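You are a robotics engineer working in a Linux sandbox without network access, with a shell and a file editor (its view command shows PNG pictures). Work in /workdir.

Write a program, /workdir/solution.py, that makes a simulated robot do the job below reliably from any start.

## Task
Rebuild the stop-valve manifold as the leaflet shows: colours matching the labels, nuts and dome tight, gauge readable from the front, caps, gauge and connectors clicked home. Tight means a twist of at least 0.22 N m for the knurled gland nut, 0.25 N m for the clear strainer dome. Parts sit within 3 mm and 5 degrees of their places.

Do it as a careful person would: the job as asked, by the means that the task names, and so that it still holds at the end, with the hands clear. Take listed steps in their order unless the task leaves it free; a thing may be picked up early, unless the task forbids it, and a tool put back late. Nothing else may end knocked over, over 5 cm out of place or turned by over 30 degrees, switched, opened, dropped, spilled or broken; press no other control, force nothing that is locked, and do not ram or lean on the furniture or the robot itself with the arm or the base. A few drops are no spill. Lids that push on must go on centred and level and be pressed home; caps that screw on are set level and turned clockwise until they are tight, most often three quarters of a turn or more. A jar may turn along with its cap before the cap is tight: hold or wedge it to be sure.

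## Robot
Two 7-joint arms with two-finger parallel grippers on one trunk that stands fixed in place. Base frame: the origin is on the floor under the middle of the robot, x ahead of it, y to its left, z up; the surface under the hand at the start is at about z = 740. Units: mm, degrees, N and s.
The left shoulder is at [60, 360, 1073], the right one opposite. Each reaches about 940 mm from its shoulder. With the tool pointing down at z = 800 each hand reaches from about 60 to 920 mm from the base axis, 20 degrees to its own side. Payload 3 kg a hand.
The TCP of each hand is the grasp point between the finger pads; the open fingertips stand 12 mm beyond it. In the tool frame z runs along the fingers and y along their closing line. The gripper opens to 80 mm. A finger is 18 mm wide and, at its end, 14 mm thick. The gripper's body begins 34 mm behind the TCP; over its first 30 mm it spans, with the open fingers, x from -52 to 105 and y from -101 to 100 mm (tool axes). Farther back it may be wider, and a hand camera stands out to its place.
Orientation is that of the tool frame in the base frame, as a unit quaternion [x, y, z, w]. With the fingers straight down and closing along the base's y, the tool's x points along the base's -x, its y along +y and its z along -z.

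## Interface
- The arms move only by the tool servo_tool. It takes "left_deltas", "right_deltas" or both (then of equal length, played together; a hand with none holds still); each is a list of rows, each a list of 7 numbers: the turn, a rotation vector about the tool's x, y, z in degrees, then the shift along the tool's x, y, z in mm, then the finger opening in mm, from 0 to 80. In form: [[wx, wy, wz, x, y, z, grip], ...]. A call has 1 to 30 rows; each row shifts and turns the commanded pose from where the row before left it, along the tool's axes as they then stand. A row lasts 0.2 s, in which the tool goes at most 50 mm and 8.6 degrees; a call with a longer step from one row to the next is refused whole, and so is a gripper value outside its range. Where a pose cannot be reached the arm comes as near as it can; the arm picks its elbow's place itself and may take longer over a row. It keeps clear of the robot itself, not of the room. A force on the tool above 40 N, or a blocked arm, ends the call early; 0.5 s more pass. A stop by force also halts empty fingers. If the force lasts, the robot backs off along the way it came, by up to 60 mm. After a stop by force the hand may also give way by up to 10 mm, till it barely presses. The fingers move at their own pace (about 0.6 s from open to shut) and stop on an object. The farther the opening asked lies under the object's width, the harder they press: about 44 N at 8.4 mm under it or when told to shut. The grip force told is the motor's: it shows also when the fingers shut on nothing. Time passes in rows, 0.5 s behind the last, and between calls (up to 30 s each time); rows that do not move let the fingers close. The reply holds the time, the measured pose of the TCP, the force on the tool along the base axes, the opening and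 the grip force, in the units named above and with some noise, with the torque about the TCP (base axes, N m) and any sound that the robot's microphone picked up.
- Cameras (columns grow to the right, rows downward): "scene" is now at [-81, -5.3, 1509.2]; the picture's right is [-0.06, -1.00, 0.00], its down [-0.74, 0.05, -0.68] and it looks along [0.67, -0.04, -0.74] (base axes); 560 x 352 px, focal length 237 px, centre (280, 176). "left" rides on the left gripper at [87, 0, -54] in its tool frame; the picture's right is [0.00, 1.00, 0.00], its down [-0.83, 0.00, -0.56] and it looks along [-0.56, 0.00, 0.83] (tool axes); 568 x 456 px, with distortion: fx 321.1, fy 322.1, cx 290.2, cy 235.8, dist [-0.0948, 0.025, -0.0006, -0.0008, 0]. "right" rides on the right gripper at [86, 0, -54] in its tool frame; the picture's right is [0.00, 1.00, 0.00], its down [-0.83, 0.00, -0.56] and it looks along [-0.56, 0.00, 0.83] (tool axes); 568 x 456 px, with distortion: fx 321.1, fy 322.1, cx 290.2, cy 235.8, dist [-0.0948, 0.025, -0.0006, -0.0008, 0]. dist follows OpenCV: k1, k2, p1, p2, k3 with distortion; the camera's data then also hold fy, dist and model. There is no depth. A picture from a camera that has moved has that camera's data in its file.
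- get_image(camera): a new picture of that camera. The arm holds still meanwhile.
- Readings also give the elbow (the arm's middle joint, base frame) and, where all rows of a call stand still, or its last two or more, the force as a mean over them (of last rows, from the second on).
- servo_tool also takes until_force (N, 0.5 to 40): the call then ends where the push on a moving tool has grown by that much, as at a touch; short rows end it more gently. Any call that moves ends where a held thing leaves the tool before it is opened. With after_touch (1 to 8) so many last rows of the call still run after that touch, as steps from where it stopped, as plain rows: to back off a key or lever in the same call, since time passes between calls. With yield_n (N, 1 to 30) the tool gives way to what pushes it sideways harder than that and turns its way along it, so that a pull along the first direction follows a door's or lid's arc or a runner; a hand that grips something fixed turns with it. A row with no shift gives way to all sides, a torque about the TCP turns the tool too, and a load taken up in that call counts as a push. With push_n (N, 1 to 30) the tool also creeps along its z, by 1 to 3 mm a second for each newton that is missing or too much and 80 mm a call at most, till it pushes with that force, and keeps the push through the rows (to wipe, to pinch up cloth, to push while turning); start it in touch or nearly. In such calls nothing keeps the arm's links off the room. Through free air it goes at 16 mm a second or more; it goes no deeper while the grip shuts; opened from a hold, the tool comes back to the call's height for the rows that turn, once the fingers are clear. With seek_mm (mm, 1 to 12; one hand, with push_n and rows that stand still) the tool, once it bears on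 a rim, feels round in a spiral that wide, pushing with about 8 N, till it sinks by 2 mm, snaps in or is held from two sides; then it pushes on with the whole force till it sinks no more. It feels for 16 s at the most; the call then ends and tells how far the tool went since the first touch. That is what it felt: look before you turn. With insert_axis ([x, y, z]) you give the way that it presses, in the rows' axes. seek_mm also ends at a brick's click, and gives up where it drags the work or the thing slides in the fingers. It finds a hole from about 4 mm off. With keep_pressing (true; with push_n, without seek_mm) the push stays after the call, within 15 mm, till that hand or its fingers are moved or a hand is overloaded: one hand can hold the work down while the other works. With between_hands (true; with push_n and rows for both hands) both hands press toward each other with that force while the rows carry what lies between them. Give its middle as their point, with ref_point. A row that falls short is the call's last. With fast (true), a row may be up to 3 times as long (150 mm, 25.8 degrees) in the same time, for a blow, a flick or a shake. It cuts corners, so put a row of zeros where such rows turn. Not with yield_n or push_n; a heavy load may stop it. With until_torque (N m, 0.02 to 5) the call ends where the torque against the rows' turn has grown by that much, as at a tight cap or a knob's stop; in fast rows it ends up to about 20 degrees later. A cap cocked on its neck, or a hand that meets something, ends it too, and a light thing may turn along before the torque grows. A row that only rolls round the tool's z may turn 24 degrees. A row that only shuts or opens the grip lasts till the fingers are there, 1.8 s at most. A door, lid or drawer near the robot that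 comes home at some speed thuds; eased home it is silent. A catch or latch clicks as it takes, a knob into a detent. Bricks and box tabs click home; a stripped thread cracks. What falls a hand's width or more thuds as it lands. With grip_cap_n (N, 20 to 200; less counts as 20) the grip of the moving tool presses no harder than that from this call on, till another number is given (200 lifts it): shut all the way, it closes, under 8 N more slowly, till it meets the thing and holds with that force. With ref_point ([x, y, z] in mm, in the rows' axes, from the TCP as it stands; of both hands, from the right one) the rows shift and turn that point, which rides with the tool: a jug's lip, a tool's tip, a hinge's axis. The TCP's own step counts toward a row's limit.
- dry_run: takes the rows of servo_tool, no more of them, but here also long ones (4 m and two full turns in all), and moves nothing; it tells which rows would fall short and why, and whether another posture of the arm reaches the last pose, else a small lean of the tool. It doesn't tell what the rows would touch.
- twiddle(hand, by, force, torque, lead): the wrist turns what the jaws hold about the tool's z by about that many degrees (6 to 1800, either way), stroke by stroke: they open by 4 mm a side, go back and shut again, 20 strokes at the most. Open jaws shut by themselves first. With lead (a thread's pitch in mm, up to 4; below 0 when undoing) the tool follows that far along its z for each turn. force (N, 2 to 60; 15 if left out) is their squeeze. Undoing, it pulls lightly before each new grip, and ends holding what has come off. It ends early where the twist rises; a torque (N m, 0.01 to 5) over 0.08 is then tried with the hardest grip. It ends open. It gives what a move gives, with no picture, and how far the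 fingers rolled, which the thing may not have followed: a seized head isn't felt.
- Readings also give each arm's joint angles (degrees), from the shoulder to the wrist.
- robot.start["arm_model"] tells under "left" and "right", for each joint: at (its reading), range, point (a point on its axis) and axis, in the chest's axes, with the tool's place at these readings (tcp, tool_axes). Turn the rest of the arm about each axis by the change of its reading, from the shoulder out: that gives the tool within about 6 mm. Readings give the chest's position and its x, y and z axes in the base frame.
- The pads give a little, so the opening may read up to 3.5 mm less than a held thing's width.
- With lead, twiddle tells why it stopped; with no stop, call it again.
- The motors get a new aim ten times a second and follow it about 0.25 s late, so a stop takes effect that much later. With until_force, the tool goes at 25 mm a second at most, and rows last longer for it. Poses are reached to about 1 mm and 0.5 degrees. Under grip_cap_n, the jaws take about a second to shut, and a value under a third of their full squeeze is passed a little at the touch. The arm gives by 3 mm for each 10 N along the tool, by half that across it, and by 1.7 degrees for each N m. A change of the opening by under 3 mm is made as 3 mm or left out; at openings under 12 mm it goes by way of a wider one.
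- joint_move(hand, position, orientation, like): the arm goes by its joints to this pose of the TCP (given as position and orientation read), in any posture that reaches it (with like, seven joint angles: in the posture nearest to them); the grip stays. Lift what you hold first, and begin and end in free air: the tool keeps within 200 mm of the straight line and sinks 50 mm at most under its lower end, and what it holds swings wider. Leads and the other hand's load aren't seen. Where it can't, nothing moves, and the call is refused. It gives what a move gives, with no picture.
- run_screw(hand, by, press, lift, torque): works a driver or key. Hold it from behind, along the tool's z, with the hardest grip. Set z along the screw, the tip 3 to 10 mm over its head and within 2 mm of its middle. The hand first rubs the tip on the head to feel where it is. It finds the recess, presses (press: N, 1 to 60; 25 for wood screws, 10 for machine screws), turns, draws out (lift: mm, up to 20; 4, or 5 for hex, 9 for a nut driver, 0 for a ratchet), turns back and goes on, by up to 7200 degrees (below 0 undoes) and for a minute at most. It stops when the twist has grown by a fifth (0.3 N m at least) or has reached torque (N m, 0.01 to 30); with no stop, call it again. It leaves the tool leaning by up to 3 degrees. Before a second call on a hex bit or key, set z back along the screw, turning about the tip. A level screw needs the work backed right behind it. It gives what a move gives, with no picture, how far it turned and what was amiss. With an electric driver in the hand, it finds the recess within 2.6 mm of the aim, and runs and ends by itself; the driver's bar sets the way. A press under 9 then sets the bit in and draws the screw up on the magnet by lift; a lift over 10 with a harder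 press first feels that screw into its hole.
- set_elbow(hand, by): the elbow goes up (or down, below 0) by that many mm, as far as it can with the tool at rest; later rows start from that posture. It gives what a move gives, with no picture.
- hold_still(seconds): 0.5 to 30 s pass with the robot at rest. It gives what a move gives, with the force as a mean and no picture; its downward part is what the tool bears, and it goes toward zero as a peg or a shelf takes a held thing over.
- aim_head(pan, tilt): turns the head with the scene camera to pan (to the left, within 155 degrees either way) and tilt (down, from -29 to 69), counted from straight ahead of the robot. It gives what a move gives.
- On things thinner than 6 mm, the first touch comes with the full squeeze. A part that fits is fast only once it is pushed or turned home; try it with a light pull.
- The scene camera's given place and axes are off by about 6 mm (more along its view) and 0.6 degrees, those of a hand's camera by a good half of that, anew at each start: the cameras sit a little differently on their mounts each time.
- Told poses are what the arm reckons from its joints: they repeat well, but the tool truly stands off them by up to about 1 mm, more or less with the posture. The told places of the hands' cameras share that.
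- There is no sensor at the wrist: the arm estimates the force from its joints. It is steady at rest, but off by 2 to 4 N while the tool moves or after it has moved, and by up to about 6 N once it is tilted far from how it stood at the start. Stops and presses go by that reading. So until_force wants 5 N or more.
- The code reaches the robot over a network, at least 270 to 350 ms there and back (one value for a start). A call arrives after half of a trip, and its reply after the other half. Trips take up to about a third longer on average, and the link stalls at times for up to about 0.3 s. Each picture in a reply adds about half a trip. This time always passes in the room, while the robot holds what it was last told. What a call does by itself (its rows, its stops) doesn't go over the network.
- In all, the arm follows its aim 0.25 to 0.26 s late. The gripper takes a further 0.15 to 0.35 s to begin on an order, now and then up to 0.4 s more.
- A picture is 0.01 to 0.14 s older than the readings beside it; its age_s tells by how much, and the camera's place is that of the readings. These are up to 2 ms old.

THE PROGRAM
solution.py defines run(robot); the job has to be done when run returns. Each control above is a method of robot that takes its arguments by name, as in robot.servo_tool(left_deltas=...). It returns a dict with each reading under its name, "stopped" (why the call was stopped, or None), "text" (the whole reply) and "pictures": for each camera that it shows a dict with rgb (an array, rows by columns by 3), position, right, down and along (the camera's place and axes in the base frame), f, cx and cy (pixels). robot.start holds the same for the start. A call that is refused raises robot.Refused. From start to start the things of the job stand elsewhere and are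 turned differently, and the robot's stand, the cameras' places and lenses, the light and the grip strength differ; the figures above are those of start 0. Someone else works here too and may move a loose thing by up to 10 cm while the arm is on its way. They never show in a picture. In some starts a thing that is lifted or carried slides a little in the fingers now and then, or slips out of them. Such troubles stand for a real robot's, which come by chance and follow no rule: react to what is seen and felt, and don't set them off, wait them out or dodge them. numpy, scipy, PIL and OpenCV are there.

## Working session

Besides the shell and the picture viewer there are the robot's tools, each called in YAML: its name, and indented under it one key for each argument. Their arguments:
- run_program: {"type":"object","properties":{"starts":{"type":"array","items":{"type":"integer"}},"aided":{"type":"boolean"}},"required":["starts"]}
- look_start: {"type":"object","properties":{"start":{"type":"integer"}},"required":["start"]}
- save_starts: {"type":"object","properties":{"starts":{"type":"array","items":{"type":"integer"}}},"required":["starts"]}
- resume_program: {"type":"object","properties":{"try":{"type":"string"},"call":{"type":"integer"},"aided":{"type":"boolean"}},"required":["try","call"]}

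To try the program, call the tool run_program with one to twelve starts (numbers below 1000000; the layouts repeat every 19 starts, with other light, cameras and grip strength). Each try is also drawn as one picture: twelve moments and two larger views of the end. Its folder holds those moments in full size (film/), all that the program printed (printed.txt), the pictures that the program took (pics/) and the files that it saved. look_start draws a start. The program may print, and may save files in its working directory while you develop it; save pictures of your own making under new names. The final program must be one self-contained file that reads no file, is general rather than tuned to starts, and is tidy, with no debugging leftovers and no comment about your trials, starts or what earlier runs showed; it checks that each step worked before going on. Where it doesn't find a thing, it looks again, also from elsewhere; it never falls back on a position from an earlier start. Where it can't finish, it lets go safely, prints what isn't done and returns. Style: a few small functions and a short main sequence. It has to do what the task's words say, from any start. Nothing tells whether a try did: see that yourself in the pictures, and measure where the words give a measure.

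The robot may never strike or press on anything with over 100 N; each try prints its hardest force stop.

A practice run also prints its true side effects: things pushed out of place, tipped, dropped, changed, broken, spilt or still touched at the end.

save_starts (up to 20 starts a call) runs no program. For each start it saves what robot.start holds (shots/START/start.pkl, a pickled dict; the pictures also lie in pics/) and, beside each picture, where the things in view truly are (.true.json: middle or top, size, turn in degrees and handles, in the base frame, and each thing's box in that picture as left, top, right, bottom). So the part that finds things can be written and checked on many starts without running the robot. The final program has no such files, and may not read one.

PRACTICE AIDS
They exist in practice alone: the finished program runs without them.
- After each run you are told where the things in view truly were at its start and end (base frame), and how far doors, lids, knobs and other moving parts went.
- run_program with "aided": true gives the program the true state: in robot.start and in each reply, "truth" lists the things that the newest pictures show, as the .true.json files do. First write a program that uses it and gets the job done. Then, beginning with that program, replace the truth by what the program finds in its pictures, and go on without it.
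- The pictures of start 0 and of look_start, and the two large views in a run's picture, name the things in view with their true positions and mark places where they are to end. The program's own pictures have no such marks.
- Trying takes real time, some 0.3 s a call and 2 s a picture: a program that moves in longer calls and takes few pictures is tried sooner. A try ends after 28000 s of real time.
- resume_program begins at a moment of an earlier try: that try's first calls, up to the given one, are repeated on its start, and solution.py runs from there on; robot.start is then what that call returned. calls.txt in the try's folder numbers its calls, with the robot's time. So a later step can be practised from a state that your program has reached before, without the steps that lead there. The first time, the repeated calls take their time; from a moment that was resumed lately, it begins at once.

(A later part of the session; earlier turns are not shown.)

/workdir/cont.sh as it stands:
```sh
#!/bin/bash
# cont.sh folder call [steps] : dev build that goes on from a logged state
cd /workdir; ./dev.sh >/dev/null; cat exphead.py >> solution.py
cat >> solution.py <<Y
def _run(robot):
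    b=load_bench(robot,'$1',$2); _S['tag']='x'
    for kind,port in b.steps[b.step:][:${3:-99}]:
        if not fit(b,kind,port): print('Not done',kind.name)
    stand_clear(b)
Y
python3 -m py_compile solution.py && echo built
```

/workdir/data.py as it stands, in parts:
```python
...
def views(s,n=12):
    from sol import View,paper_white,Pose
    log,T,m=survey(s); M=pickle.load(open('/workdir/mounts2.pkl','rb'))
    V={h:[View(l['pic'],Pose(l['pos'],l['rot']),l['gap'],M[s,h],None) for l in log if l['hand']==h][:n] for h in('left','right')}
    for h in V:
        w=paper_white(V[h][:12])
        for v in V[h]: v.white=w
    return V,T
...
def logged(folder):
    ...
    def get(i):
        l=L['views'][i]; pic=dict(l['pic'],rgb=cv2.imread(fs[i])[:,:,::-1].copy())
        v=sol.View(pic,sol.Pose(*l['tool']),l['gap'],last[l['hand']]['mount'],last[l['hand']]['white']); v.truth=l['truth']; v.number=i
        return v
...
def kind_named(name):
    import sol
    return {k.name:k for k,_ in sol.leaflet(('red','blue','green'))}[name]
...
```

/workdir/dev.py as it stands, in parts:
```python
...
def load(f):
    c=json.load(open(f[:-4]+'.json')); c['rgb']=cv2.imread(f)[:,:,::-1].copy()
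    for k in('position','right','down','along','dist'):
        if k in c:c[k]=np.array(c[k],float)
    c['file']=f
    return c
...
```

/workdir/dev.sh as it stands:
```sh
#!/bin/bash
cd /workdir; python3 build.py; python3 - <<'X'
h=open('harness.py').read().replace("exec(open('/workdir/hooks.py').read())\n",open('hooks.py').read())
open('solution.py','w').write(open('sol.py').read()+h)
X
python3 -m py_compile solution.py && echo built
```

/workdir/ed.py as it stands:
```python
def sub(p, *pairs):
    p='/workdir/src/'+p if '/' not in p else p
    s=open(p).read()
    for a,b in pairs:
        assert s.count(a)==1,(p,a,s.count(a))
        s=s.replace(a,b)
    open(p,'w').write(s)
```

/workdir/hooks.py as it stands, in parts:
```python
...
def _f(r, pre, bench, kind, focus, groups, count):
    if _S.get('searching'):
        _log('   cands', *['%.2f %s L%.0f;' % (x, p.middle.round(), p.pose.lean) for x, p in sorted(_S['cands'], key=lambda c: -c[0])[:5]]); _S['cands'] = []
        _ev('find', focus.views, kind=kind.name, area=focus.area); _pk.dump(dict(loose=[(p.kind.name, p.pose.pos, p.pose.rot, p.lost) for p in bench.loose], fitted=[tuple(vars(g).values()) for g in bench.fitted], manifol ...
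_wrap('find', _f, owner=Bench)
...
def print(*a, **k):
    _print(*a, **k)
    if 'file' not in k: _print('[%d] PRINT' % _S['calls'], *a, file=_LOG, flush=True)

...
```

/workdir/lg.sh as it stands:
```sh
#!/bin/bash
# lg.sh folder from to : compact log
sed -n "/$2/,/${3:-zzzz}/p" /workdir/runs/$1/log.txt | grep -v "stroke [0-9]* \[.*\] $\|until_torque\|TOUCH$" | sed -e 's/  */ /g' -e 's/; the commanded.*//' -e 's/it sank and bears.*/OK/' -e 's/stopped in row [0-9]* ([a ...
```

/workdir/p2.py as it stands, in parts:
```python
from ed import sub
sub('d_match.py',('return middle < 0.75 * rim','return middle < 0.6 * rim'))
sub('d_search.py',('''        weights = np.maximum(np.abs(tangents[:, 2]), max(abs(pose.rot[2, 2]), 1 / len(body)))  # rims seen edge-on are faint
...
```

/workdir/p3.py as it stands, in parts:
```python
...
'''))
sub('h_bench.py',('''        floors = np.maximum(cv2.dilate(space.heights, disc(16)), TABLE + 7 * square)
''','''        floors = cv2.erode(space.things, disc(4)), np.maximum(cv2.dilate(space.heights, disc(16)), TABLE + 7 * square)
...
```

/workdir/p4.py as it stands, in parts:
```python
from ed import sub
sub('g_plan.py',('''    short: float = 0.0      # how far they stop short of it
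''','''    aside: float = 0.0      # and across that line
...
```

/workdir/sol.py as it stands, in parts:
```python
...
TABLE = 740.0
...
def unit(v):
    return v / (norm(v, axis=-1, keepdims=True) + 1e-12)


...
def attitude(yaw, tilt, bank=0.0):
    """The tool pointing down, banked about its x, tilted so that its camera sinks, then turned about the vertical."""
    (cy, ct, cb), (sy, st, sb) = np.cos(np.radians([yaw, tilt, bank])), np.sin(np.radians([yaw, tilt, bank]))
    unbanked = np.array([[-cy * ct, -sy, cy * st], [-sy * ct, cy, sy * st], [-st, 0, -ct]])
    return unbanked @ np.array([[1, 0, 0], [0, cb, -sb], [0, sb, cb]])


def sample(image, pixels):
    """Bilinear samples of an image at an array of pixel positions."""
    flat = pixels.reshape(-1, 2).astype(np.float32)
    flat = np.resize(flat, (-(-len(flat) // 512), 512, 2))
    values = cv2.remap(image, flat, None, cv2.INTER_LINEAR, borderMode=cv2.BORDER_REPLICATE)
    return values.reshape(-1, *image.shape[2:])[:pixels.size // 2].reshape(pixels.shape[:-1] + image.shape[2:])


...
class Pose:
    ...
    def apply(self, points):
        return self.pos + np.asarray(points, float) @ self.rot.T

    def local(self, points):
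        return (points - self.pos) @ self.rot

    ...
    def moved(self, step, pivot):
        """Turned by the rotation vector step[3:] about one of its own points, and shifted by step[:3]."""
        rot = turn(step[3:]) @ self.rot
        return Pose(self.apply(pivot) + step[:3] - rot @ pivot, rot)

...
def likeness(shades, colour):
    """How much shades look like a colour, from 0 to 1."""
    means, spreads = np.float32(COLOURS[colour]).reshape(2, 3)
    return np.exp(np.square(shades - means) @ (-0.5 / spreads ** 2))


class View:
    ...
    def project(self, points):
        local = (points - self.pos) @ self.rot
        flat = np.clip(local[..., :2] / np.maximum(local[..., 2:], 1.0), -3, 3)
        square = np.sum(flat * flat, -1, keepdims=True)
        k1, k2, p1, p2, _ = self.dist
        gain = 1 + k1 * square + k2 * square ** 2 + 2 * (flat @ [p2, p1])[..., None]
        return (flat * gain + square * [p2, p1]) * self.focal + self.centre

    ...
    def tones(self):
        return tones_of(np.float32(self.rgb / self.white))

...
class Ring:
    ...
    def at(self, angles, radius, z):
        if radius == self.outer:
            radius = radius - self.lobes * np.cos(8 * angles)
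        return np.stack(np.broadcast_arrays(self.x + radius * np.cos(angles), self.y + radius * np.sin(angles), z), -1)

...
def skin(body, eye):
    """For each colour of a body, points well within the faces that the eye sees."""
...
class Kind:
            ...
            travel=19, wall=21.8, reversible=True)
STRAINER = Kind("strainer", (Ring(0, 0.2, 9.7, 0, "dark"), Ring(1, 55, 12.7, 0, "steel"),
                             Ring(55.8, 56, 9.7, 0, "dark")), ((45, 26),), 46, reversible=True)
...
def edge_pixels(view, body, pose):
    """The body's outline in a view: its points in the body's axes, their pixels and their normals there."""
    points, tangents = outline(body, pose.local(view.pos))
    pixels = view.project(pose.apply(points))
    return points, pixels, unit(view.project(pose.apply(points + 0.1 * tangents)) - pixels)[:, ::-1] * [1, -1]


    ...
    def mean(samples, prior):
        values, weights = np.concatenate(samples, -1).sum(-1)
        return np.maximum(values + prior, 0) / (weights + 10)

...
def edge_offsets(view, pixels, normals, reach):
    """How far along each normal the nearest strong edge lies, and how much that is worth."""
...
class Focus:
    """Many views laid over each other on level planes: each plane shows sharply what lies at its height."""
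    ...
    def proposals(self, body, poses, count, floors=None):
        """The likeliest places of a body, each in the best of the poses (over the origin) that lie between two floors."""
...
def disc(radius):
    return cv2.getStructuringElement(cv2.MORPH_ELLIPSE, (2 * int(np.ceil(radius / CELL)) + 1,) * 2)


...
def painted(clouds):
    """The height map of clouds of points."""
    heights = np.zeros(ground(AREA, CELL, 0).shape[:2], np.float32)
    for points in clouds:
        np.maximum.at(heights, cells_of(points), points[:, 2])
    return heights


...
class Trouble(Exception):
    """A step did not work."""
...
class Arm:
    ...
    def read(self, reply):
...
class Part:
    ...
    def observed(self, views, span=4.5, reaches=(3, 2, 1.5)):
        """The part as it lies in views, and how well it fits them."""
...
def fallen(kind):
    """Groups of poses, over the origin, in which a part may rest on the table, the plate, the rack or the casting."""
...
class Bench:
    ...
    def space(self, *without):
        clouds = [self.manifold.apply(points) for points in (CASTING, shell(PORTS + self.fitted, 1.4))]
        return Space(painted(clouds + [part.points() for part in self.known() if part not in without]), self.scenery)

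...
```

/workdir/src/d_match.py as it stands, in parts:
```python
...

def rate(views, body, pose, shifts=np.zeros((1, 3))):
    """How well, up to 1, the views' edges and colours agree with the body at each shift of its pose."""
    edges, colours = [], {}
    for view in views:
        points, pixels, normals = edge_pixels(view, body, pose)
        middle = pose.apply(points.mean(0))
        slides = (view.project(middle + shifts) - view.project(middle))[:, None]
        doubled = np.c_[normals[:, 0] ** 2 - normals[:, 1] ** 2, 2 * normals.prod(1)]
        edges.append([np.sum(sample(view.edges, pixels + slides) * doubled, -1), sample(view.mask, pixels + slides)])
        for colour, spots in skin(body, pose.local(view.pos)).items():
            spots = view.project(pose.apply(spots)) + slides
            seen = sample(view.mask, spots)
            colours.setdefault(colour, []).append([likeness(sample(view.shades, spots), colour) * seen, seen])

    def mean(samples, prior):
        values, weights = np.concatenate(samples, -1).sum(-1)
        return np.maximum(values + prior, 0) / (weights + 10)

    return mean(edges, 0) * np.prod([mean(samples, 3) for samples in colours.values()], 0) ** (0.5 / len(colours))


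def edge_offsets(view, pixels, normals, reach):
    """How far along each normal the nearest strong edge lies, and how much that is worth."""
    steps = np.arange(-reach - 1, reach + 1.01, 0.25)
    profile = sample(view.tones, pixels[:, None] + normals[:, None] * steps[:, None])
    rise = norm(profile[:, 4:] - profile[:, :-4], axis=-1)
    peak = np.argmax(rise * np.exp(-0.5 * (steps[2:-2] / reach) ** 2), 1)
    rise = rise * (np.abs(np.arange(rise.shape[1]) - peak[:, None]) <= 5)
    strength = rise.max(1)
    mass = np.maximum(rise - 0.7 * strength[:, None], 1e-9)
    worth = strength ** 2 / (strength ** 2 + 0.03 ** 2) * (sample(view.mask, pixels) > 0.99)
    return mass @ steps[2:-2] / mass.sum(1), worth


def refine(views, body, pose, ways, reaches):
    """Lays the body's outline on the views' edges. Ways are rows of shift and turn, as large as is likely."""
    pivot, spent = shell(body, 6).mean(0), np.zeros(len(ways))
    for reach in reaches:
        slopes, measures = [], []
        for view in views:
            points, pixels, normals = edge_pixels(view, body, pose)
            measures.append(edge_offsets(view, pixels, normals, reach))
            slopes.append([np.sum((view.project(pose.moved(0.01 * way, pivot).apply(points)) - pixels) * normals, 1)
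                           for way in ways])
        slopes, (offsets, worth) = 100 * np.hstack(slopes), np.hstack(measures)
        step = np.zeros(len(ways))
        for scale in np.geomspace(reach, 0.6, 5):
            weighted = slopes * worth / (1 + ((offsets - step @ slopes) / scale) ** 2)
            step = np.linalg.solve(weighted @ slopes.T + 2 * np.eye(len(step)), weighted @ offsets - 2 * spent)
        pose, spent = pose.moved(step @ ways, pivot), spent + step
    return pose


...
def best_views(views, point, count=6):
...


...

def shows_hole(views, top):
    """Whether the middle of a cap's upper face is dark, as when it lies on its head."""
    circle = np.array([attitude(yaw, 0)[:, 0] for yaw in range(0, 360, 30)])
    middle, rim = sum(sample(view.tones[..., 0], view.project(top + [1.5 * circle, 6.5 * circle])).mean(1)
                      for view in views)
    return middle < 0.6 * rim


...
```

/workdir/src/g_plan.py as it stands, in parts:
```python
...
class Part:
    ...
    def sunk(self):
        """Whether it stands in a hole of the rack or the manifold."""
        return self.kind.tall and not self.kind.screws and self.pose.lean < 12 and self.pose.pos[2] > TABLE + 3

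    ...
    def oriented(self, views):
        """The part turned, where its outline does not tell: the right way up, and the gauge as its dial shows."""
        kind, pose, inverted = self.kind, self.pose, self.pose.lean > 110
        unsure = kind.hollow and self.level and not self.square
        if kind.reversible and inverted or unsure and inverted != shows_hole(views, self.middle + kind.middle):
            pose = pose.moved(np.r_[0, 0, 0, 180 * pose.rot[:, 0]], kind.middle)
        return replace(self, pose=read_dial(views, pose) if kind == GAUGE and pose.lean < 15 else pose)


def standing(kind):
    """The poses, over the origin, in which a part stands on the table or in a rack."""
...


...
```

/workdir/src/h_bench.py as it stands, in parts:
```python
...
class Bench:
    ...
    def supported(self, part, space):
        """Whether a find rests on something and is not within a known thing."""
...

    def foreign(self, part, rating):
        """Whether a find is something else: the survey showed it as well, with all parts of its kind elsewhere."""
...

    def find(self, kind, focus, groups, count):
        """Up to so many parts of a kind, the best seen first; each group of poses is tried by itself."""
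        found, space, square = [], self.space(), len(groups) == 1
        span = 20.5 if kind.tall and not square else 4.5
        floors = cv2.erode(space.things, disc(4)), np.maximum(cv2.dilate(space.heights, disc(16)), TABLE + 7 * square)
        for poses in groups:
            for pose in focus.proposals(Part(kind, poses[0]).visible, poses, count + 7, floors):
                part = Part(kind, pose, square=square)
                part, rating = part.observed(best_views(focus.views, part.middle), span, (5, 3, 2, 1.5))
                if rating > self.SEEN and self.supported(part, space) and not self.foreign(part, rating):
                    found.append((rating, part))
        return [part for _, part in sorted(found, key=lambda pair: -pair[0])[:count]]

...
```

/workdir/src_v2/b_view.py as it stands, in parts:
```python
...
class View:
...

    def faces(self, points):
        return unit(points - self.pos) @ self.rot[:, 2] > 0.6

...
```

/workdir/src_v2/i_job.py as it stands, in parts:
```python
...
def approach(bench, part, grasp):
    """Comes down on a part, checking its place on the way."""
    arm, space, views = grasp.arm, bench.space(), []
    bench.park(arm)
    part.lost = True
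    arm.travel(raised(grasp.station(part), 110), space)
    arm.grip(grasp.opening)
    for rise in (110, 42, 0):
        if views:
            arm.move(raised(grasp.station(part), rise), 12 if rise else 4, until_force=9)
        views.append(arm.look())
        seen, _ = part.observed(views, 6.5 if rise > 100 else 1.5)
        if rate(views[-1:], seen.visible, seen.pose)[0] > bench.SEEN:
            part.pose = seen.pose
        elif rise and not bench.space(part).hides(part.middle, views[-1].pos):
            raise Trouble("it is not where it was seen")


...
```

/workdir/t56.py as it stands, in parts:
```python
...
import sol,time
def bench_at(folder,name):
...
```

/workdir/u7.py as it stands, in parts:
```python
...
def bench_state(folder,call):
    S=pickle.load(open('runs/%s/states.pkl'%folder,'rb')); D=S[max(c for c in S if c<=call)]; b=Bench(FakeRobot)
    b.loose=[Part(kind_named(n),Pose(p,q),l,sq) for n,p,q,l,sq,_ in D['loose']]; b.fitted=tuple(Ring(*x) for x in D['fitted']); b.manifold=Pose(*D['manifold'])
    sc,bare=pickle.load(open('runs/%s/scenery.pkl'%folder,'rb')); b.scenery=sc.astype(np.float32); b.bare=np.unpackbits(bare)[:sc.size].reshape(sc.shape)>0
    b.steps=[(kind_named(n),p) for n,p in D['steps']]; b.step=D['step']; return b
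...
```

View /workdir/pics/m1.png

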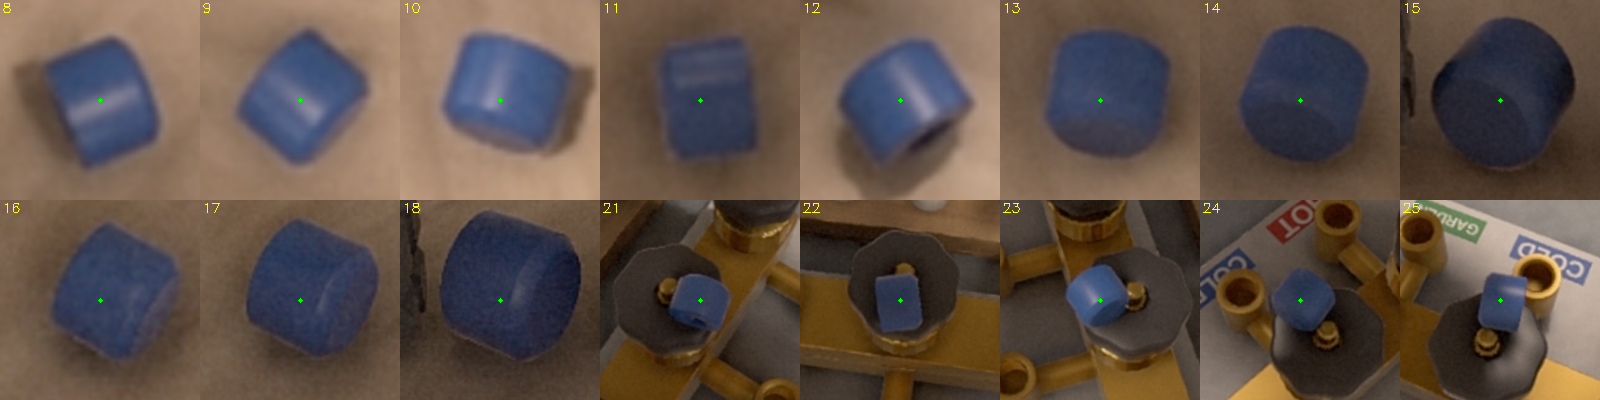

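```bash
cd /workdir; cp runs/060_start215/states.pkl /tmp/s215.pkl; cat > u14.py <<'X'
from t56 import *
import os
from multiprocessing import Pool
cv2.setNumThreads(1)
def sharp(views,body,pose,s):
    m=[edge_offsets(v,*edge_pixels(v,body,pose)[1:],3) for v in views]; o,w=np.hstack(m); return np.sum(w*np.exp(-.5*(o/s)**2))/(w.sum()+1e-6)
def one(job):
    f,n=job; L,get=logged(f); e=[e for e in L['events'] if e['what']=='find'][n]; kind=kind_named(e['kind'])
    vs=[get(i) for i in e['views']]; b=bench_at(f,'find%d.pkl'%(max(e['views'])+1)); space=b.space()
    T={tuple(t_['centre']):t_ for v in vs for t_ in v.truth if kind.name.split()[-1] in t_['name'] and not('dome' in t_['name'] and kind.name=='strainer') and (kind.name.split()[0] not in('red','blue','green') or t_['name'].startswith(kind.name.split()[0]))}
    c=np.array(e['area']).reshape(2,2).mean(1); T=[t for t in T.values() if t['centre'][2]<790]
    if not T: return
    t=min(T,key=lambda t:norm(t['centre'][:2]-c)); p=np.array(t['centre'])
    if norm(p[:2]-c)>150: return
    focus=Focus(vs,np.repeat(np.round(p[:2]),2)+(-60,60,-60,60)); floors=cv2.erode(space.things,disc(4)),np.maximum(cv2.dilate(space.heights,disc(16)),TABLE); out=[]
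    for poses in fallen(kind):
        for pose in focus.proposals(Part(kind,poses[0]).visible,poses,2,floors):
            s,r=Part(kind,pose,square=False).observed(vs,20.5 if kind.tall else 4.5,(5,3,2,1.5))
            if r>.2 and norm(s.middle-p)<12: out.append((r,'L%.0f r%.2f s%.2f'%(s.pose.lean,r,sharp(vs,s.visible,s.pose,.5))))
    return '%s %s T%d: '%(f[:3]+'_'+f.split('start')[1],kind.name,t['tilt'])+' | '.join(o for _,o in sorted(out,reverse=True)[:4])
jobs=[]
for f in sorted(glob.glob('runs/05[6-9]*')+glob.glob('runs/06[05]*')):
    f=f[5:]; L,_=logged(f); jobs+=[(f,n) for n,e in enumerate([e for e in L['events'] if e['what']=='find']) if len(e['views'])<10]
with Pool(2) as p:
    for r in p.imap(one,jobs):
        if r and '|' in r: print(r,flush=True)
X
export OMP_NUM_THREADS=1 OPENBLAS_NUM_THREADS=1; python3 u14.py
```

```text
056_9 gland nut T0: L0 r0.76 s0.50 | L180 r0.57 s0.33
058_123 green cap T0: L0 r0.77 s0.82 | L0 r0.67 s0.81 | L76 r0.51 s0.39 | L93 r0.34 s0.26
058_18 gland nut T0: L0 r0.63 s0.63 | L180 r0.50 s0.40
060_215 gland nut T0: L0 r0.70 s0.58 | L180 r0.51 s0.42
060_215 red cap T0: L0 r0.65 s0.66 | L0 r0.61 s0.66 | L101 r0.41 s0.34 | L84 r0.37 s0.33
060_215 blue cap T180: L180 r0.62 s0.49 | L180 r0.59 s0.50 | L101 r0.22 s0.29
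060_215 blue cap T180: L180 r0.65 s0.45 | L180 r0.61 s0.44 | L98 r0.29 s0.27
060_215 green cap T0: L0 r0.60 s0.58 | L0 r0.54 s0.57 | L81 r0.30 s0.31 | L79 r0.27 s0.34
060_215 connector T0: L0 r0.60 s0.49 | L177 r0.45 s0.36
060_216 gland nut T0: L0 r0.73 s0.55 | L180 r0.50 s0.36
060_216 dome T0: L0 r0.41 s0.48 | L175 r0.29 s0.24 | L86 r0.21 s0.36
060_216 connector T0: L0 r0.67 s0.68 | L180 r0.51 s0.53
060_217 gland nut T0: L0 r0.71 s0.56 | L180 r0.54 s0.34
060_217 dome T0: L0 r0.46 s0.51 | L177 r0.24 s0.38 | L83 r0.23 s0.32
060_217 dome T0: L0 r0.40 s0.43 | L180 r0.26 s0.31 | L100 r0.25 s0.33 | L96 r0.21 s0.32
060_217 connector T0: L0 r0.62 s0.70 | L177 r0.32 s0.51
060_217 connector T0: L0 r0.51 s0.50 | L174 r0.34 s0.40
060_219 gland nut T0: L0 r0.70 s0.62 | L180 r0.50 s0.43
060_219 connector T0: L0 r0.58 s0.68 | L180 r0.37 s0.54
060_219 connector T90: L89 r0.46 s0.61 | L89 r0.46 s0.61 | L95 r0.20 s0.39
060_220 blue cartridge T90: L89 r0.44 s0.68 | L89 r0.44 s0.67
060_220 dome T0: L0 r0.34 s0.28 | L180 r0.25 s0.28
060_220 strainer T90: L93 r0.39 s0.54 | L94 r0.39 s0.54
060_220 connector T0: L0 r0.68 s0.68 | L180 r0.61 s0.53
065_215 blue cap T180: L180 r0.62 s0.56 | L180 r0.59 s0.57
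065_215 blue cap T90: L7 r0.54 s0.33 | L173 r0.49 s0.32 | L86 r0.44 s0.56 | L93 r0.38 s0.45
```

```bash
cd /workdir; cat > p5.py <<'X'
from ed import sub
sub('d_match.py',('''def shows_hole(views, top):
    """Whether the middle of a cap's upper face is dark, as when it lies on its head."""
    circle = np.array([attitude(yaw, 0)[:, 0] for yaw in range(0, 360, 30)])
    middle, rim = sum(sample(view.tones[..., 0], view.project(top + [1.5 * circle, 6.5 * circle])).mean(1)
                      for view in views)
    return middle < 0.6 * rim
''','''def plainness(views, pose, top):
    """How bright the middle of a cap's top is against its rim: about 1, far less at a hole, 0.7 if it is not seen."""
    spots = pose.apply([top.at(np.arange(12) * np.pi / 6, radius, top.top) for radius in (1.5, 6.5)])
    seen = [sample(view.tones[..., 0], view.project(spots)).mean(1)
            for view in views if unit(pose.local(view.pos))[2] > 0.25]
    return np.divide(*sum(seen)) if seen else 0.7
'''),('''def refine(views''','''def exactness(views, body, pose):
    """The share of the body's outline that lies on the views' edges to within about half a pixel."""
    offsets, worth = np.hstack([edge_offsets(view, *edge_pixels(view, body, pose)[1:], 3) for view in views])
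    return np.average(np.exp(-2 * offsets ** 2), weights=worth + 1e-6)


def refine(views'''))
sub('g_plan.py',('''        kind, pose, inverted = self.kind, self.pose, self.pose.lean > 110
        unsure = kind.hollow and self.level and not self.square
        if kind.reversible and inverted or unsure and inverted != shows_hole(views, self.middle + kind.middle):
            pose = pose.moved(np.r_[0, 0, 0, 180 * pose.rot[:, 0]], kind.middle)
''','''        kind, pose = self.kind, self.pose
        over = pose.moved(np.r_[0, 0, 0, 180 * pose.rot[:, 0]], kind.middle)
        if kind.hollow:
            pose = max(pose, over, key=lambda pose: plainness(views, pose, kind.body[-1]))
        if kind.reversible and pose.lean > 110:
            pose = over
'''))
sub('h_bench.py',('''                part, rating = part.observed(best_views(focus.views, part.middle), span, (5, 3, 2, 1.5))
''','''                views = best_views(focus.views, part.middle)
                part, rating = part.observed(views, span, (5, 3, 2, 1.5))
'''),('found.append((rating, part))','found.append((rating * exactness(views, part.visible, part.pose), part))'))
sub('i_job.py',('''        if rate(views[-1:], seen.visible, seen.pose)[0] > bench.SEEN:
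''','''        if seen.pose.rot[:, 2] @ part.pose.rot[:, 2] < 0.8:
            raise Trouble("it does not lie as it was seen")
        if rate(views[-1:], seen.visible, seen.pose)[0] > bench.SEEN:
'''))
X
python3 p5.py; python3 build.py; cat > u15.py <<'X'
"""survey offline on logged runs: all found? margins"""
from t56 import *
import sys
from multiprocessing import Pool
cv2.setNumThreads(1)
def one(f):
    L,get=logged(f); vs=[get(i) for i in range(24)]; S=pickle.load(open('runs/%s/states.pkl'%f,'rb')); D=S[min(S)]
    b=Bench.__new__(Bench); b.loose=[]; b.fitted=(); b.scenery=painted([]); b.first_parts=b.first_views=[]; b.manifold=Pose(*D['manifold']); focus=Focus(vs)
    kinds=[kind_named(n) for n,_ in D['steps']]; out=[]; worst=0
    for kind in dict.fromkeys(kinds):
        n=kinds.count(kind); found=b.find(kind,focus,[standing(kind)],n+1); b.loose+=found[:n]
        old=[p for nm,p,*_ in D['loose'] if nm==kind.name]
        if len(found)<n or any(min(norm(p.pose.pos-o) for o in old)>2 or p.pose.lean>1 for p in found[:n]): out.append('DIFF '+kind.name)
        sc=[rate(best_views(vs,p.middle),p.visible,p.pose)[0]*exactness(best_views(vs,p.middle),p.visible,p.pose) for p in found]
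        r=[rate(best_views(vs,p.middle),p.visible,p.pose)[0] for p in found]
        if len(found)>n and sc[n]>.5*sc[n-1]: out.append('%s %.2f/%.2f (r %.2f/%.2f) at %s'%(kind.name,sc[n-1],sc[n],r[n-1],r[n],found[n].middle.round()))
        if kind.hollow: out.append('p%.2f'%plainness(best_views(vs,found[0].middle),found[0].pose,kind.body[-1]))
    return f+' '+'; '.join(out)
fs=[f[5:] for a in sys.argv[1:] for f in sorted(glob.glob('runs/'+a)) if glob.glob(f+'/states.pkl')]
with Pool(2) as p:
    for r in p.imap(one,fs): print(r,flush=True)
X
export OMP_NUM_THREADS=1 OPENBLAS_NUM_THREADS=1; timeout 570 python3 u15.py '056_*' '058_*' '059_*' '060_*'
```

```text
056_start10 p0.97; p0.98; p0.97
056_start12 p0.94; p0.96; p0.94
056_start14 p0.96; p0.98; p0.97
056_start15 p0.97; p0.97; p0.97
056_start16 p0.98; p0.95; p0.97
056_start9 p0.96; p0.99; p0.97
058_start104 p1.02; p1.04; p1.02
058_start123 p1.00; p1.02; p1.00
058_start142 p1.03; p1.03; p1.02
058_start161 p0.97; p1.00; p0.97
058_start18 red cartridge 0.22/0.12 (r 0.39/0.20) at [473.  25. 765.]; p0.92; p0.94; p0.93
058_start207 p0.97; p0.99; p0.97
059_start209 p0.97; p0.98; p0.95
059_start210 p1.03; p1.01; p1.02
059_start211 p1.02; p1.02; p1.00
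059_start212 red cartridge 0.25/0.14 (r 0.46/0.23) at [450. 174. 767.]; p0.99; p0.99; p0.97
059_start213 p1.01; p1.03; p1.01
059_start214 p1.01; p1.02; p1.01
060_start215 red cartridge 0.18/0.15 (r 0.36/0.24) at [444. 110. 767.]; p1.00; p1.01; p0.99
060_start216 red cartridge 0.22/0.11 (r 0.41/0.21) at [425. 294. 766.]; p1.01; p1.04; p1.02
060_start217 p0.98; p0.99; p0.98
060_start219 p0.98; p0.99; p0.98
060_start220 p1.05; p1.06; p1.05
```

```bash
cd /workdir; cat > u16.py <<'X'
from t56 import *
import sys,collections
def tint(views,body,pose):
    c={}
    for view in views:
        for colour,spots in skin(body,pose.local(view.pos)).items():
            spots=view.project(pose.apply(spots)); seen=sample(view.mask,spots); c.setdefault(colour,[]).append([likeness(sample(view.shades,spots),colour)*seen,seen])
    return {k:(lambda v,w:(v+3)/(w+10))(*np.concatenate(s,-1).sum(-1)) for k,s in c.items()}
R=collections.defaultdict(list)
for f in [f[5:] for a in ('049_*','056_*','058_*','059_*','060_*') for f in sorted(glob.glob('runs/'+a)) if glob.glob(f+'/states.pkl')]:
    L,get=logged(f); vs=[get(i) for i in range(24)]; S=pickle.load(open('runs/%s/states.pkl'%f,'rb')); D=S[min(S)]
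    for n,p,q,*_ in D['loose']:
        part=Part(kind_named(n),Pose(p,q)); views=best_views(vs,part.middle)
        for c,v in tint(views,part.visible,part.pose).items(): R[n,c].append(v)
        R[n,'RATE'].append(rate(views,part.visible,part.pose)[0])
        if n.split()[0] in('red','blue','green'):
            for o in {'red','blue','green'}-{n.split()[0]}:
                k=kind_named(o+' '+n.split()[1]); R['wrong '+k.name,o].append(tint(views,k.body,part.pose)[o]); R['wrong '+k.name,'RATE'].append(rate(views,k.body,part.pose)[0])
for k,v in sorted(R.items()): print(*k,np.percentile(v,[0,10,50,100]).round(2))
X
python3 u16.py
```

```text
blue cap RATE [0.63 0.66 0.73 0.81]
blue cap blue [0.51 0.57 0.66 0.81]
blue cartridge RATE [0.24 0.34 0.4  0.49]
blue cartridge blue [0.28 0.32 0.36 0.49]
blue cartridge brass [0.2  0.24 0.36 0.7 ]
connector RATE [0.52 0.57 0.64 0.7 ]
connector white [0.52 0.56 0.7  0.82]
dome RATE [0.29 0.31 0.34 0.45]
dome clear [0.42 0.5  0.64 0.76]
dome sheen [0.57 0.63 0.74 0.84]
gauge RATE [0.5  0.53 0.56 0.61]
gauge steel [0.22 0.26 0.32 0.4 ]
gauge white [0.56 0.66 0.71 0.81]
gland nut RATE [0.6  0.65 0.73 0.8 ]
gland nut brass [0.49 0.54 0.64 0.73]
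green cap RATE [0.52 0.58 0.68 0.76]
green cap green [0.33 0.44 0.58 0.72]
green cartridge RATE [0.35 0.39 0.45 0.5 ]
green cartridge brass [0.29 0.31 0.37 0.6 ]
green cartridge green [0.26 0.31 0.41 0.51]
handwheel RATE [0.4  0.51 0.58 0.72]
handwheel black [0.25 0.42 0.58 0.77]
red cap RATE [0.62 0.68 0.75 0.8 ]
red cap red [0.46 0.55 0.66 0.74]
red cartridge RATE [0.35 0.41 0.43 0.49]
red cartridge brass [0.23 0.27 0.38 0.6 ]
red cartridge red [0.29 0.32 0.44 0.51]
sealing ring RATE [0.48 0.58 0.68 0.78]
sealing ring orange [0.25 0.39 0.5  0.67]
strainer RATE [0.41 0.5  0.59 0.69]
strainer dark [0.43 0.45 0.64 0.82]
strainer steel [0.35 0.44 0.58 0.73]
wrong blue cap RATE [0.11 0.12 0.12 0.12]
wrong blue cap blue [0.02 0.02 0.02 0.02]
wrong blue cartridge RATE [0.16 0.18 0.2  0.23]
wrong blue cartridge blue [0.01 0.01 0.02 0.03]
wrong green cap RATE [0.11 0.12 0.12 0.13]
wrong green cap green [0.02 0.02 0.02 0.02]
wrong green cartridge RATE [0.13 0.16 0.2  0.24]
wrong green cartridge green [0.01 0.01 0.02 0.03]
wrong red cap RATE [0.11 0.11 0.12 0.13]
wrong red cap red [0.02 0.02 0.02 0.02]
wrong red cartridge RATE [0.13 0.16 0.19 0.24]
wrong red cartridge red [0.01 0.02 0.02 0.03]
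```

```bash
cd /workdir; cat > p6.py <<'X'
from ed import sub
import re
s=open('src/d_match.py').read()
a=s.index('def rate('); b=s.index('def edge_offsets')
s=s[:a]+'''def share(samples, prior):
    """The mean, for each shift, of the values in pairs of weighted values and weights; it is low if they are few."""
    values, weights = np.concatenate(samples, -1).sum(-1)
    return np.maximum(values + prior, 0) / (weights + 10)


def tints(views, body, pose, shifts=np.zeros((1, 3))):
    """How well, up to 1, the views show each of the body's colours at each shift of its pose."""
    colours = {}
    for view in views:
        for colour, spots in skin(body, pose.local(view.pos)).items():
            pixels = view.shifted_pixels(pose.apply(spots), shifts)
            seen = sample(view.mask, pixels)
            colours.setdefault(colour, []).append([likeness(sample(view.shades, pixels), colour) * seen, seen])
    return np.array([share(samples, 3) for samples in colours.values()])


def rate(views, body, pose, shifts=np.zeros((1, 3))):
    """How well, up to 1, the views' edges and colours agree with the body at each shift of its pose."""
    edges, colours = [], tints(views, body, pose, shifts)
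    for view in views:
        points, _, normals = edge_pixels(view, body, pose)
        pixels = view.shifted_pixels(pose.apply(points), shifts)
        doubled = np.c_[normals[:, 0] ** 2 - normals[:, 1] ** 2, 2 * normals.prod(1)]
        edges.append([np.sum(sample(view.edges, pixels) * doubled, -1), sample(view.mask, pixels)])
    return share(edges, 0) * colours.prod(0) ** (0.5 / len(colours))


'''+s[b:]
open('src/d_match.py','w').write(s)
sub('b_view.py',('''    def faces(self''','''    def shifted_pixels(self, points, shifts):
        """The pixels of a small cloud of points at each of some shifts."""
        middle = points.mean(0)
        return self.project(points) + (self.project(middle + shifts) - self.project(middle))[:, None]

    def faces(self'''))
sub('h_bench.py',('''                if rating > self.SEEN and self.supported(part, space) and not self.foreign(part, rating):
''','''                seen = rating > self.SEEN and tints(views, part.visible, part.pose).min() > 0.07
                if seen and self.supported(part, space) and not self.foreign(part, rating):
'''))
X
python3 p6.py; python3 build.py; sed -i "s/        if kind.hollow: out.*//" u15.py; export OMP_NUM_THREADS=1 OPENBLAS_NUM_THREADS=1; timeout 570 python3 u15.py '056_start1[02]' '058_start18' '059_start212' '060_*'; ./cont.sh 060_start215 448 1
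```

```text
056_start10 
056_start12 
058_start18 
059_start212 
060_start215 
060_start216 
060_start217 
060_start219 
060_start220 
built
```

resume_program:
  try: "060_start215"
  call: 448
  aided: true

```text
start 215: the program ran to its end; ended at 1176 s after 102 calls; force stops 0; side effects: none; picture: runs/066_start215/film.png
truly, at the start (base frame, mm): red valve cartridge middle [919.0, 285.0, 767.0], turned -143.0 degrees; black handwheel middle [658.0, -227.0, 746.0], turned 101.0 degrees; blue valve cartridge middle [444.0, 112.0, 767.0], turned -140.0 degrees; black handwheel middle [524.0, -239.0, 746.0], turned 126.0 degrees; green valve cartridge middle [848.0, -116.0, 767.0], turned 105.0 degrees; black handwheel middle [498.0, -33.0, 746.0], turned -93.0 degrees; orange sealing ring middle [795.0, -220.0, 744.0], turned -177.0 degrees; gauze strainer middle [852.0, 213.0, 768.0], turned 141.0 degrees; knurled gland nut middle [510.0, 257.0, 747.0], turned -107.0 degrees; red index cap middle [571.0, 139.0, 747.0], turned -107.0 degrees; white hose connector middle [789.0, 71.0, 771.0], turned -90.0 degrees; knurled gland nut middle [604.0, 279.0, 747.0], turned -69.0 degrees; blue index cap middle [561.0, -44.0, 747.0], turned -97.0 degrees; white hose connector middle [789.0, 21.0, 771.0], turned -90.0 degrees; knurled gland nut middle [717.0, 293.0, 747.0], turned -113.0 degrees; green index cap middle [513.0, 110.0, 747.0], turned -76.0 degrees
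truly, at the end (base frame, mm): black handwheel middle [700.0, -28.0, 826.0], turned 134.0 degrees; blue valve cartridge middle [700.0, -27.0, 813.0], turned -160.0 degrees; black handwheel middle [700.0, -93.0, 826.0], turned 180.0 degrees; green valve cartridge middle [700.0, -93.0, 813.0], turned 120.0 degrees; black handwheel middle [700.0, 39.0, 826.0], turned -93.0 degrees; orange sealing ring middle [795.0, -220.0, 744.0], turned -177.0 degrees; gauze strainer middle [852.0, 213.0, 768.0], turned 141.0 degrees; knurled gland nut middle [700.0, -93.0, 803.0], turned -102.0 degrees; red index cap middle [700.0, 39.0, 839.0], turned -47.0 degrees; white hose connector middle [789.0, 71.0, 771.0], turned -90.0 degrees; knurled gland nut middle [700.0, 39.0, 803.0], turned -61.0 degrees; blue index cap middle [700.0, -27.0, 839.0], turned 163.0 degrees; white hose connector middle [789.0, 21.0, 771.0], turned -90.0 degrees; knurled gland nut middle [700.0, -27.0, 803.0], turned -149.0 degrees; white hose connector middle [789.0, -29.0, 771.0], turned -90.0 degrees; clear strainer dome middle [851.0, 302.0, 767.0], turned -110.0 degrees
calls 102 clock 1176.4 real 142
```

```bash
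cd /workdir; ./lg.sh 066_start215 SEARCH | grep -v "  seen\|port" | head -50
```

```text
[0] SEARCH blue cap [659.96 -33.72 898.88]
[16] INSPECT #4 blue cap rise 4.0 rate 0.03 [False, False] err [ 0.2 -66.3 -0.34] 
[16] cands 0.59 [611. -62. 756.] L180; 0.58 [611. -62. 756.] L180; 0.29 [610. -62. 760.] L74; 0.17 [610. -63. 758.] L91; 0.16 [615. -38. 756.] L0;
[16] FOUND [610.58 -62.25 755.7 ] lean 180 err [ 0.58 -0.25 0.7 ] #4
[16] truth [([700.0, 39.0, 839.0], 0), ([610.0, -62.0, 755.0], 180), ([513.0, 110.0, 747.0], 0)]
[16] PLAN blue cap (0, -66) [610.59 -62.25 762.15] lean 180 left yaw -180 tilt -55 h 12 c58 STAGE t=944 cpu 3s J3 [-27, 152]
[20] seen #5 [610. -62.96 762.15] lean 180 spin 0 rate 0.59 last 0.59 err [ 0. -0.96 0.7 ]
[22] seen #6 [609.94 -63.36 764.14] lean 180 spin 0 rate 0.69 last 0.62 err [-0.06 -1.36 2.69]
[24] seen #7 [609.8 -63.56 763.62] lean 180 spin 0 rate 0.66 last 0.43 err [-0.2 -1.56 2.17]
[25] held [-1.57 -0. 3.65] [-55.03 0. ] gap 17.1
[31] SET DOWN [470.23 -8.94 750.43] lean 102 lost True [469.9 -0.4 808.3 -90.1 22.75 -0.1 ]
[31] SEARCH blue cap [470.23 -8.94 750.43]
[49] cands 0.56 [473. -7. 750.] L89; 0.56 [474. -7. 747.] L7; 0.50 [473. -7. 750.] L89; 0.49 [474. -7. 748.] L0; 0.14 [612. -39. 748.] L8;
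[49] FOUND [473.45 -6.76 750.2 ] lean 89 err [0.45 0.24 1.2 ] #12
[49] truth [([473.0, -7.0, 749.0], 90), ([513.0, 110.0, 747.0], 0)]
[49] PLAN blue cap (0, -66) [473.37 -0.31 750.04] lean 89 right yaw 91 tilt 30 h 12 c19 STAGE t=1044 cpu 7s J3 [32, 137]
[51] untwist [-148.4, 54.3, 127.4, 148.2, -41.9, 76.5, 6.3] [-29.7, -31.6, 0.3, 151.3, 0.1, 60.2, -29.5]
[54] seen #13 [474.47 0.08 750.18] lean 90 spin -97 rate 0.53 last 0.53 err [1.53 0.63 1.22]
[56] seen #14 [474.26 -0.11 750.05] lean 86 spin -90 rate 0.57 last 0.47 err [1.29 0.46 1.54]
[58] seen #15 [474.4 0.21 750.07] lean 89 spin -88 rate 0.48 last 0.25 err [1.18 0.76 1.19]
[59] held [-8.31 -0.44 12.49] [59.15 2.11] gap 17.8
[67] SET DOWN [469.95 -88.82 747.88] lean 6 lost True [475. -86.3 810.5 30. -53.22 -0.13]
[67] SEARCH blue cap [469.95 -88.82 747.88]
[79] cands 0.76 [471. -88. 747.] L0; 0.69 [471. -88. 748.] L0; 0.37 [471. -87. 749.] L85; 0.32 [471. -88. 749.] L85; 0.16 [611. -17. 759.] L106;
[79] FOUND [471.29 -88.05 747.12] lean 0 err [ 0.29 -0.05 0.12] #20
[79] truth [([471.0, -88.0, 747.0], 0), ([513.0, 110.0, 747.0], 0)]
[79] PLAN blue cap (0, -66) [471.29 -88.05 740.67] lean 0 left yaw -45 tilt 0 h 12 c3 t=1119 cpu 0s J3 [32, -24]
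[83] seen #21 [468.91 -90.46 740.66] lean 0 spin 0 rate 0.68 last 0.68 err [-2.09 -2.46 0.11]
[85] seen #22 [469.24 -90.51 740.47] lean 0 spin 0 rate 0.76 last 0.66 err [-1.76 -2.51 -0.08]
[87] seen #23 [468.86 -89.96 741.7 ] lean 0 spin 0 rate 0.71 last 0.47 err [-2.15 -1.96 1.15]
[88] held [ 1.19 -0. 14.3 ] [0.01 0. ] gap 17.8
[93] inhand #25 r 0.31 
[96] sink 6 short 6.9 side [-0.15 0.18] yaw 15 tilt 0.0
[98] {'push_n': 10, 'seek_mm': 4} [699.6 -29.2 849.6] F [-0.1 1.9 1.4] gap 17.8 went: [-0.9, -0.1, -5.5] | : OK
[99] sink 28 short -2.0 side [-0.1 -0.1] yaw 15 tilt 0.8
[102] PRINT calls 102 clock 1176.4 real 142
```

```bash
cd /workdir; ./cont.sh 060_start217 794 3
```

```text
built
```

resume_program:
  try: "060_start217"
  call: 794
  aided: true

```text
start 217: the program ran to its end; ended at 5306 s after 2245 calls; force stops 2, the hardest at 54 N; side effects: none; picture: runs/067_start217/film.png
truly, at the start (base frame, mm): red valve cartridge middle [745.0, 156.0, 767.0], turned 175.0 degrees; black handwheel middle [521.0, -256.0, 746.0], turned 15.0 degrees; blue valve cartridge middle [940.0, 176.0, 767.0], turned -68.0 degrees; black handwheel middle [561.0, -343.0, 746.0], turned -35.0 degrees; green valve cartridge middle [848.0, 1.0, 767.0], turned 9.0 degrees; black handwheel middle [639.0, -375.0, 746.0], turned -105.0 degrees; orange sealing ring middle [789.0, -365.0, 744.0], turned -69.0 degrees; gauze strainer middle [806.0, 129.0, 768.0], turned -81.0 degrees; knurled gland nut middle [552.0, 92.0, 747.0], turned -118.0 degrees; red index cap middle [541.0, -5.0, 747.0], turned -9.0 degrees; white hose connector middle [793.0, -93.0, 771.0], turned -92.0 degrees; knurled gland nut middle [652.0, 144.0, 747.0], turned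 -80.0 degrees; blue index cap middle [511.0, -55.0, 747.0], turned -78.0 degrees; white hose connector middle [791.0, -143.0, 771.0], turned -92.0 degrees; knurled gland nut middle [712.0, 109.0, 747.0], turned -97.0 degrees; green index cap middle [521.0, -105.0, 747.0], turned -17.0 degrees
truly, at the end (base frame, mm): red valve cartridge middle [757.0, 62.0, 750.0], turned 169.0 degrees; black handwheel middle [521.0, -256.0, 746.0], turned 15.0 degrees; blue valve cartridge middle [701.0, -178.0, 813.0], turned 137.0 degrees; black handwheel middle [556.0, -420.0, 746.0], turned -20.0 degrees; green valve cartridge middle [701.0, -244.0, 813.0], turned 175.0 degrees; black handwheel middle [639.0, -375.0, 746.0], turned -105.0 degrees; orange sealing ring middle [789.0, -365.0, 744.0], turned -69.0 degrees; gauze strainer middle [623.0, 106.0, 753.0], turned -92.0 degrees; knurled gland nut middle [701.0, -178.0, 803.0], turned 23.0 degrees; white hose connector middle [793.0, -93.0, 771.0], turned -92.0 degrees; knurled gland nut middle [652.0, 144.0, 747.0], turned -80.0 degrees; white hose connector middle [792.0, -143.0, 771.0], turned -92.0 degrees; knurled gland nut middle [712.0, 109.0, 747.0], turned -97.0 degrees; green index cap middle [521.0, -105.0, 747.0], turned -17.0 degrees; clear strainer dome middle [870.0, 145.0, 767.0], turned -95.0 degrees; brass thumb nut middle [603.0, -507.0, 749.0], turned -90.0 degrees
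connector: the manifold is not where it was seen
connector: the manifold was not found
connector: the manifold was not found
connector: the manifold was not found
connector: the manifold was not found
connector: the manifold was not found
connector: the manifold was not found
connector: the manifold was not found
connector: the manifold was not found
connector: the manifold was not found
connector: the manifold was not found
connector: the manifold was not found
connector: the manifold was not found
connector: the manifold was not found
Not done connector
connector: the manifold was not found
connector: the manifold was not found
connector: the manifold was not found
connector: the manifold was not found
connector: the manifold was not found
connector: the manifold was not found
connector: the manifold was not found
connector: the manifold was not found
connector: the manifold was not found
connector: the manifold was not found
connector: the manifold was not found
connector: the manifold was not found
connector: the manifold was not found
connector: the manifold was not found
Not done connector
connector: the manifold was not found
connector: the manifold was not found
connector: the manifold was not found
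connector: the manifold was not found
connector: the manifold was not found
connector: the manifold was not found
connector: the manifold was not found
connector: the manifold was not found
connector: the manifold was not found
connector: the manifold was not found
connector: the manifold was not found
connector: the manifold was not found
connector: the manifold was not found
connector: the manifold was not found
Not done connector
calls 2245 clock 5305.5 real 2625
```

```bash
cd /workdir; ./lg.sh 067_start217 SEARCH | grep -v "  seen\|port\|truth\|inhand\|held" | head -50; ./dev.sh; cat drops.py >> solution.py
```

```text
[0] SEARCH connector [ 664.25 -109.32 867.88]
[2] untwist [87.4, 56.8, -125.8, 147.9, 43.9, 78.2, -66.5] [-29.9, -31.6, 0.4, 151.2, 0.3, 60.4, -29.9]
[13] PRINT connector: the manifold is not where it was seen
[68] PRINT connector: the manifold was not found
[69] untwist [-95.1, -59.6, 55.5, 147.5, 46.2, 80.6, -68.6] [-29.9, -31.6, 0.5, 151.3, 0.3, 60.4, -29.4]
[123] PRINT connector: the manifold was not found
[177] PRINT connector: the manifold was not found
[178] untwist [-102.0, -68.3, 58.0, 146.1, 52.1, 88.1, -73.8] [-30.0, -31.7, 0.6, 151.3, 0.4, 60.2, -29.6]
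[232] PRINT connector: the manifold was not found
[286] PRINT connector: the manifold was not found
[287] untwist [-103.2, -69.9, 58.4, 146.1, 53.3, 89.4, -74.9] [-30.1, -31.7, 0.8, 151.3, 0.3, 60.3, -29.7]
[341] PRINT connector: the manifold was not found
[395] PRINT connector: the manifold was not found
[449] PRINT connector: the manifold was not found
[450] untwist [-103.5, -70.3, 58.4, 146.1, 53.4, 89.8, -75.0] [-29.7, -31.5, 0.3, 151.2, 0.3, 60.2, -29.3]
[504] PRINT connector: the manifold was not found
[558] PRINT connector: the manifold was not found
[559] untwist [-103.7, -71.8, 58.4, 146.4, 54.2, 90.7, -75.6] [-30.0, -31.7, 0.7, 151.3, 0.3, 60.2, -29.6]
[613] PRINT connector: the manifold was not found
[667] PRINT connector: the manifold was not found
[721] PRINT connector: the manifold was not found
[721] PRINT Not done connector
[722] untwist [-103.0, -70.2, 58.4, 146.5, 53.6, 89.3, -75.1] [-29.9, -31.6, 0.5, 151.2, 0.5, 60.4, -29.8]
[776] PRINT connector: the manifold was not found
[830] PRINT connector: the manifold was not found
[831] untwist [-104.5, -71.4, 59.0, 145.9, 54.4, 90.6, -76.0] [-30.0, -31.5, 0.5, 151.2, 0.5, 60.4, -29.8]
[885] PRINT connector: the manifold was not found
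[939] PRINT connector: the manifold was not found
[993] PRINT connector: the manifold was not found
[994] untwist [-103.2, -70.1, 58.5, 146.3, 53.4, 89.3, -75.2] [-29.8, -31.6, 0.6, 151.3, 0.2, 60.1, -29.2]
[1048] PRINT connector: the manifold was not found
[1102] PRINT connector: the manifold was not found
[1103] untwist [-103.8, -71.6, 58.7, 146.4, 54.3, 90.6, -75.6] [-30.2, -31.7, 0.9, 151.4, 0.3, 60.2, -29.6]
[1157] PRINT connector: the manifold was not found
[1211] PRINT connector: the manifold was not found
[1265] PRINT connector: the manifold was not found
[1266] untwist [-104.0, -70.2, 58.6, 145.5, 53.3, 90.0, -75.3] [-29.8, -31.6, 0.6, 151.3, 0.1, 60.2, -29.5]
[1320] PRINT connector: the manifold was not found
[1374] PRINT connector: the manifold was not found
[1375] untwist [-102.5, -69.6, 58.3, 146.5, 53.0, 88.9, -74.6] [-30.0, -31.7, 0.5, 151.3, 0.6, 60.3, -29.9]
[1429] PRINT connector: the manifold was not found
[1483] PRINT connector: the manifold was not found
[1483] PRINT Not done connector
[1484] untwist [-96.4, -61.0, 56.1, 147.4, 47.4, 81.7, -69.7] [-29.9, -31.5, 0.5, 151.2, 0.4, 60.3, -29.5]
[1538] PRINT connector: the manifold was not found
[1592] PRINT connector: the manifold was not found
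[1593] untwist [-103.1, -70.4, 58.3, 146.3, 53.4, 89.6, -75.0] [-30.0, -31.6, 0.6, 151.3, 0.3, 60.2, -29.8]
[1647] PRINT connector: the manifold was not found
[1701] PRINT connector: the manifold was not found
[1755] PRINT connector: the manifold was not found
built
```

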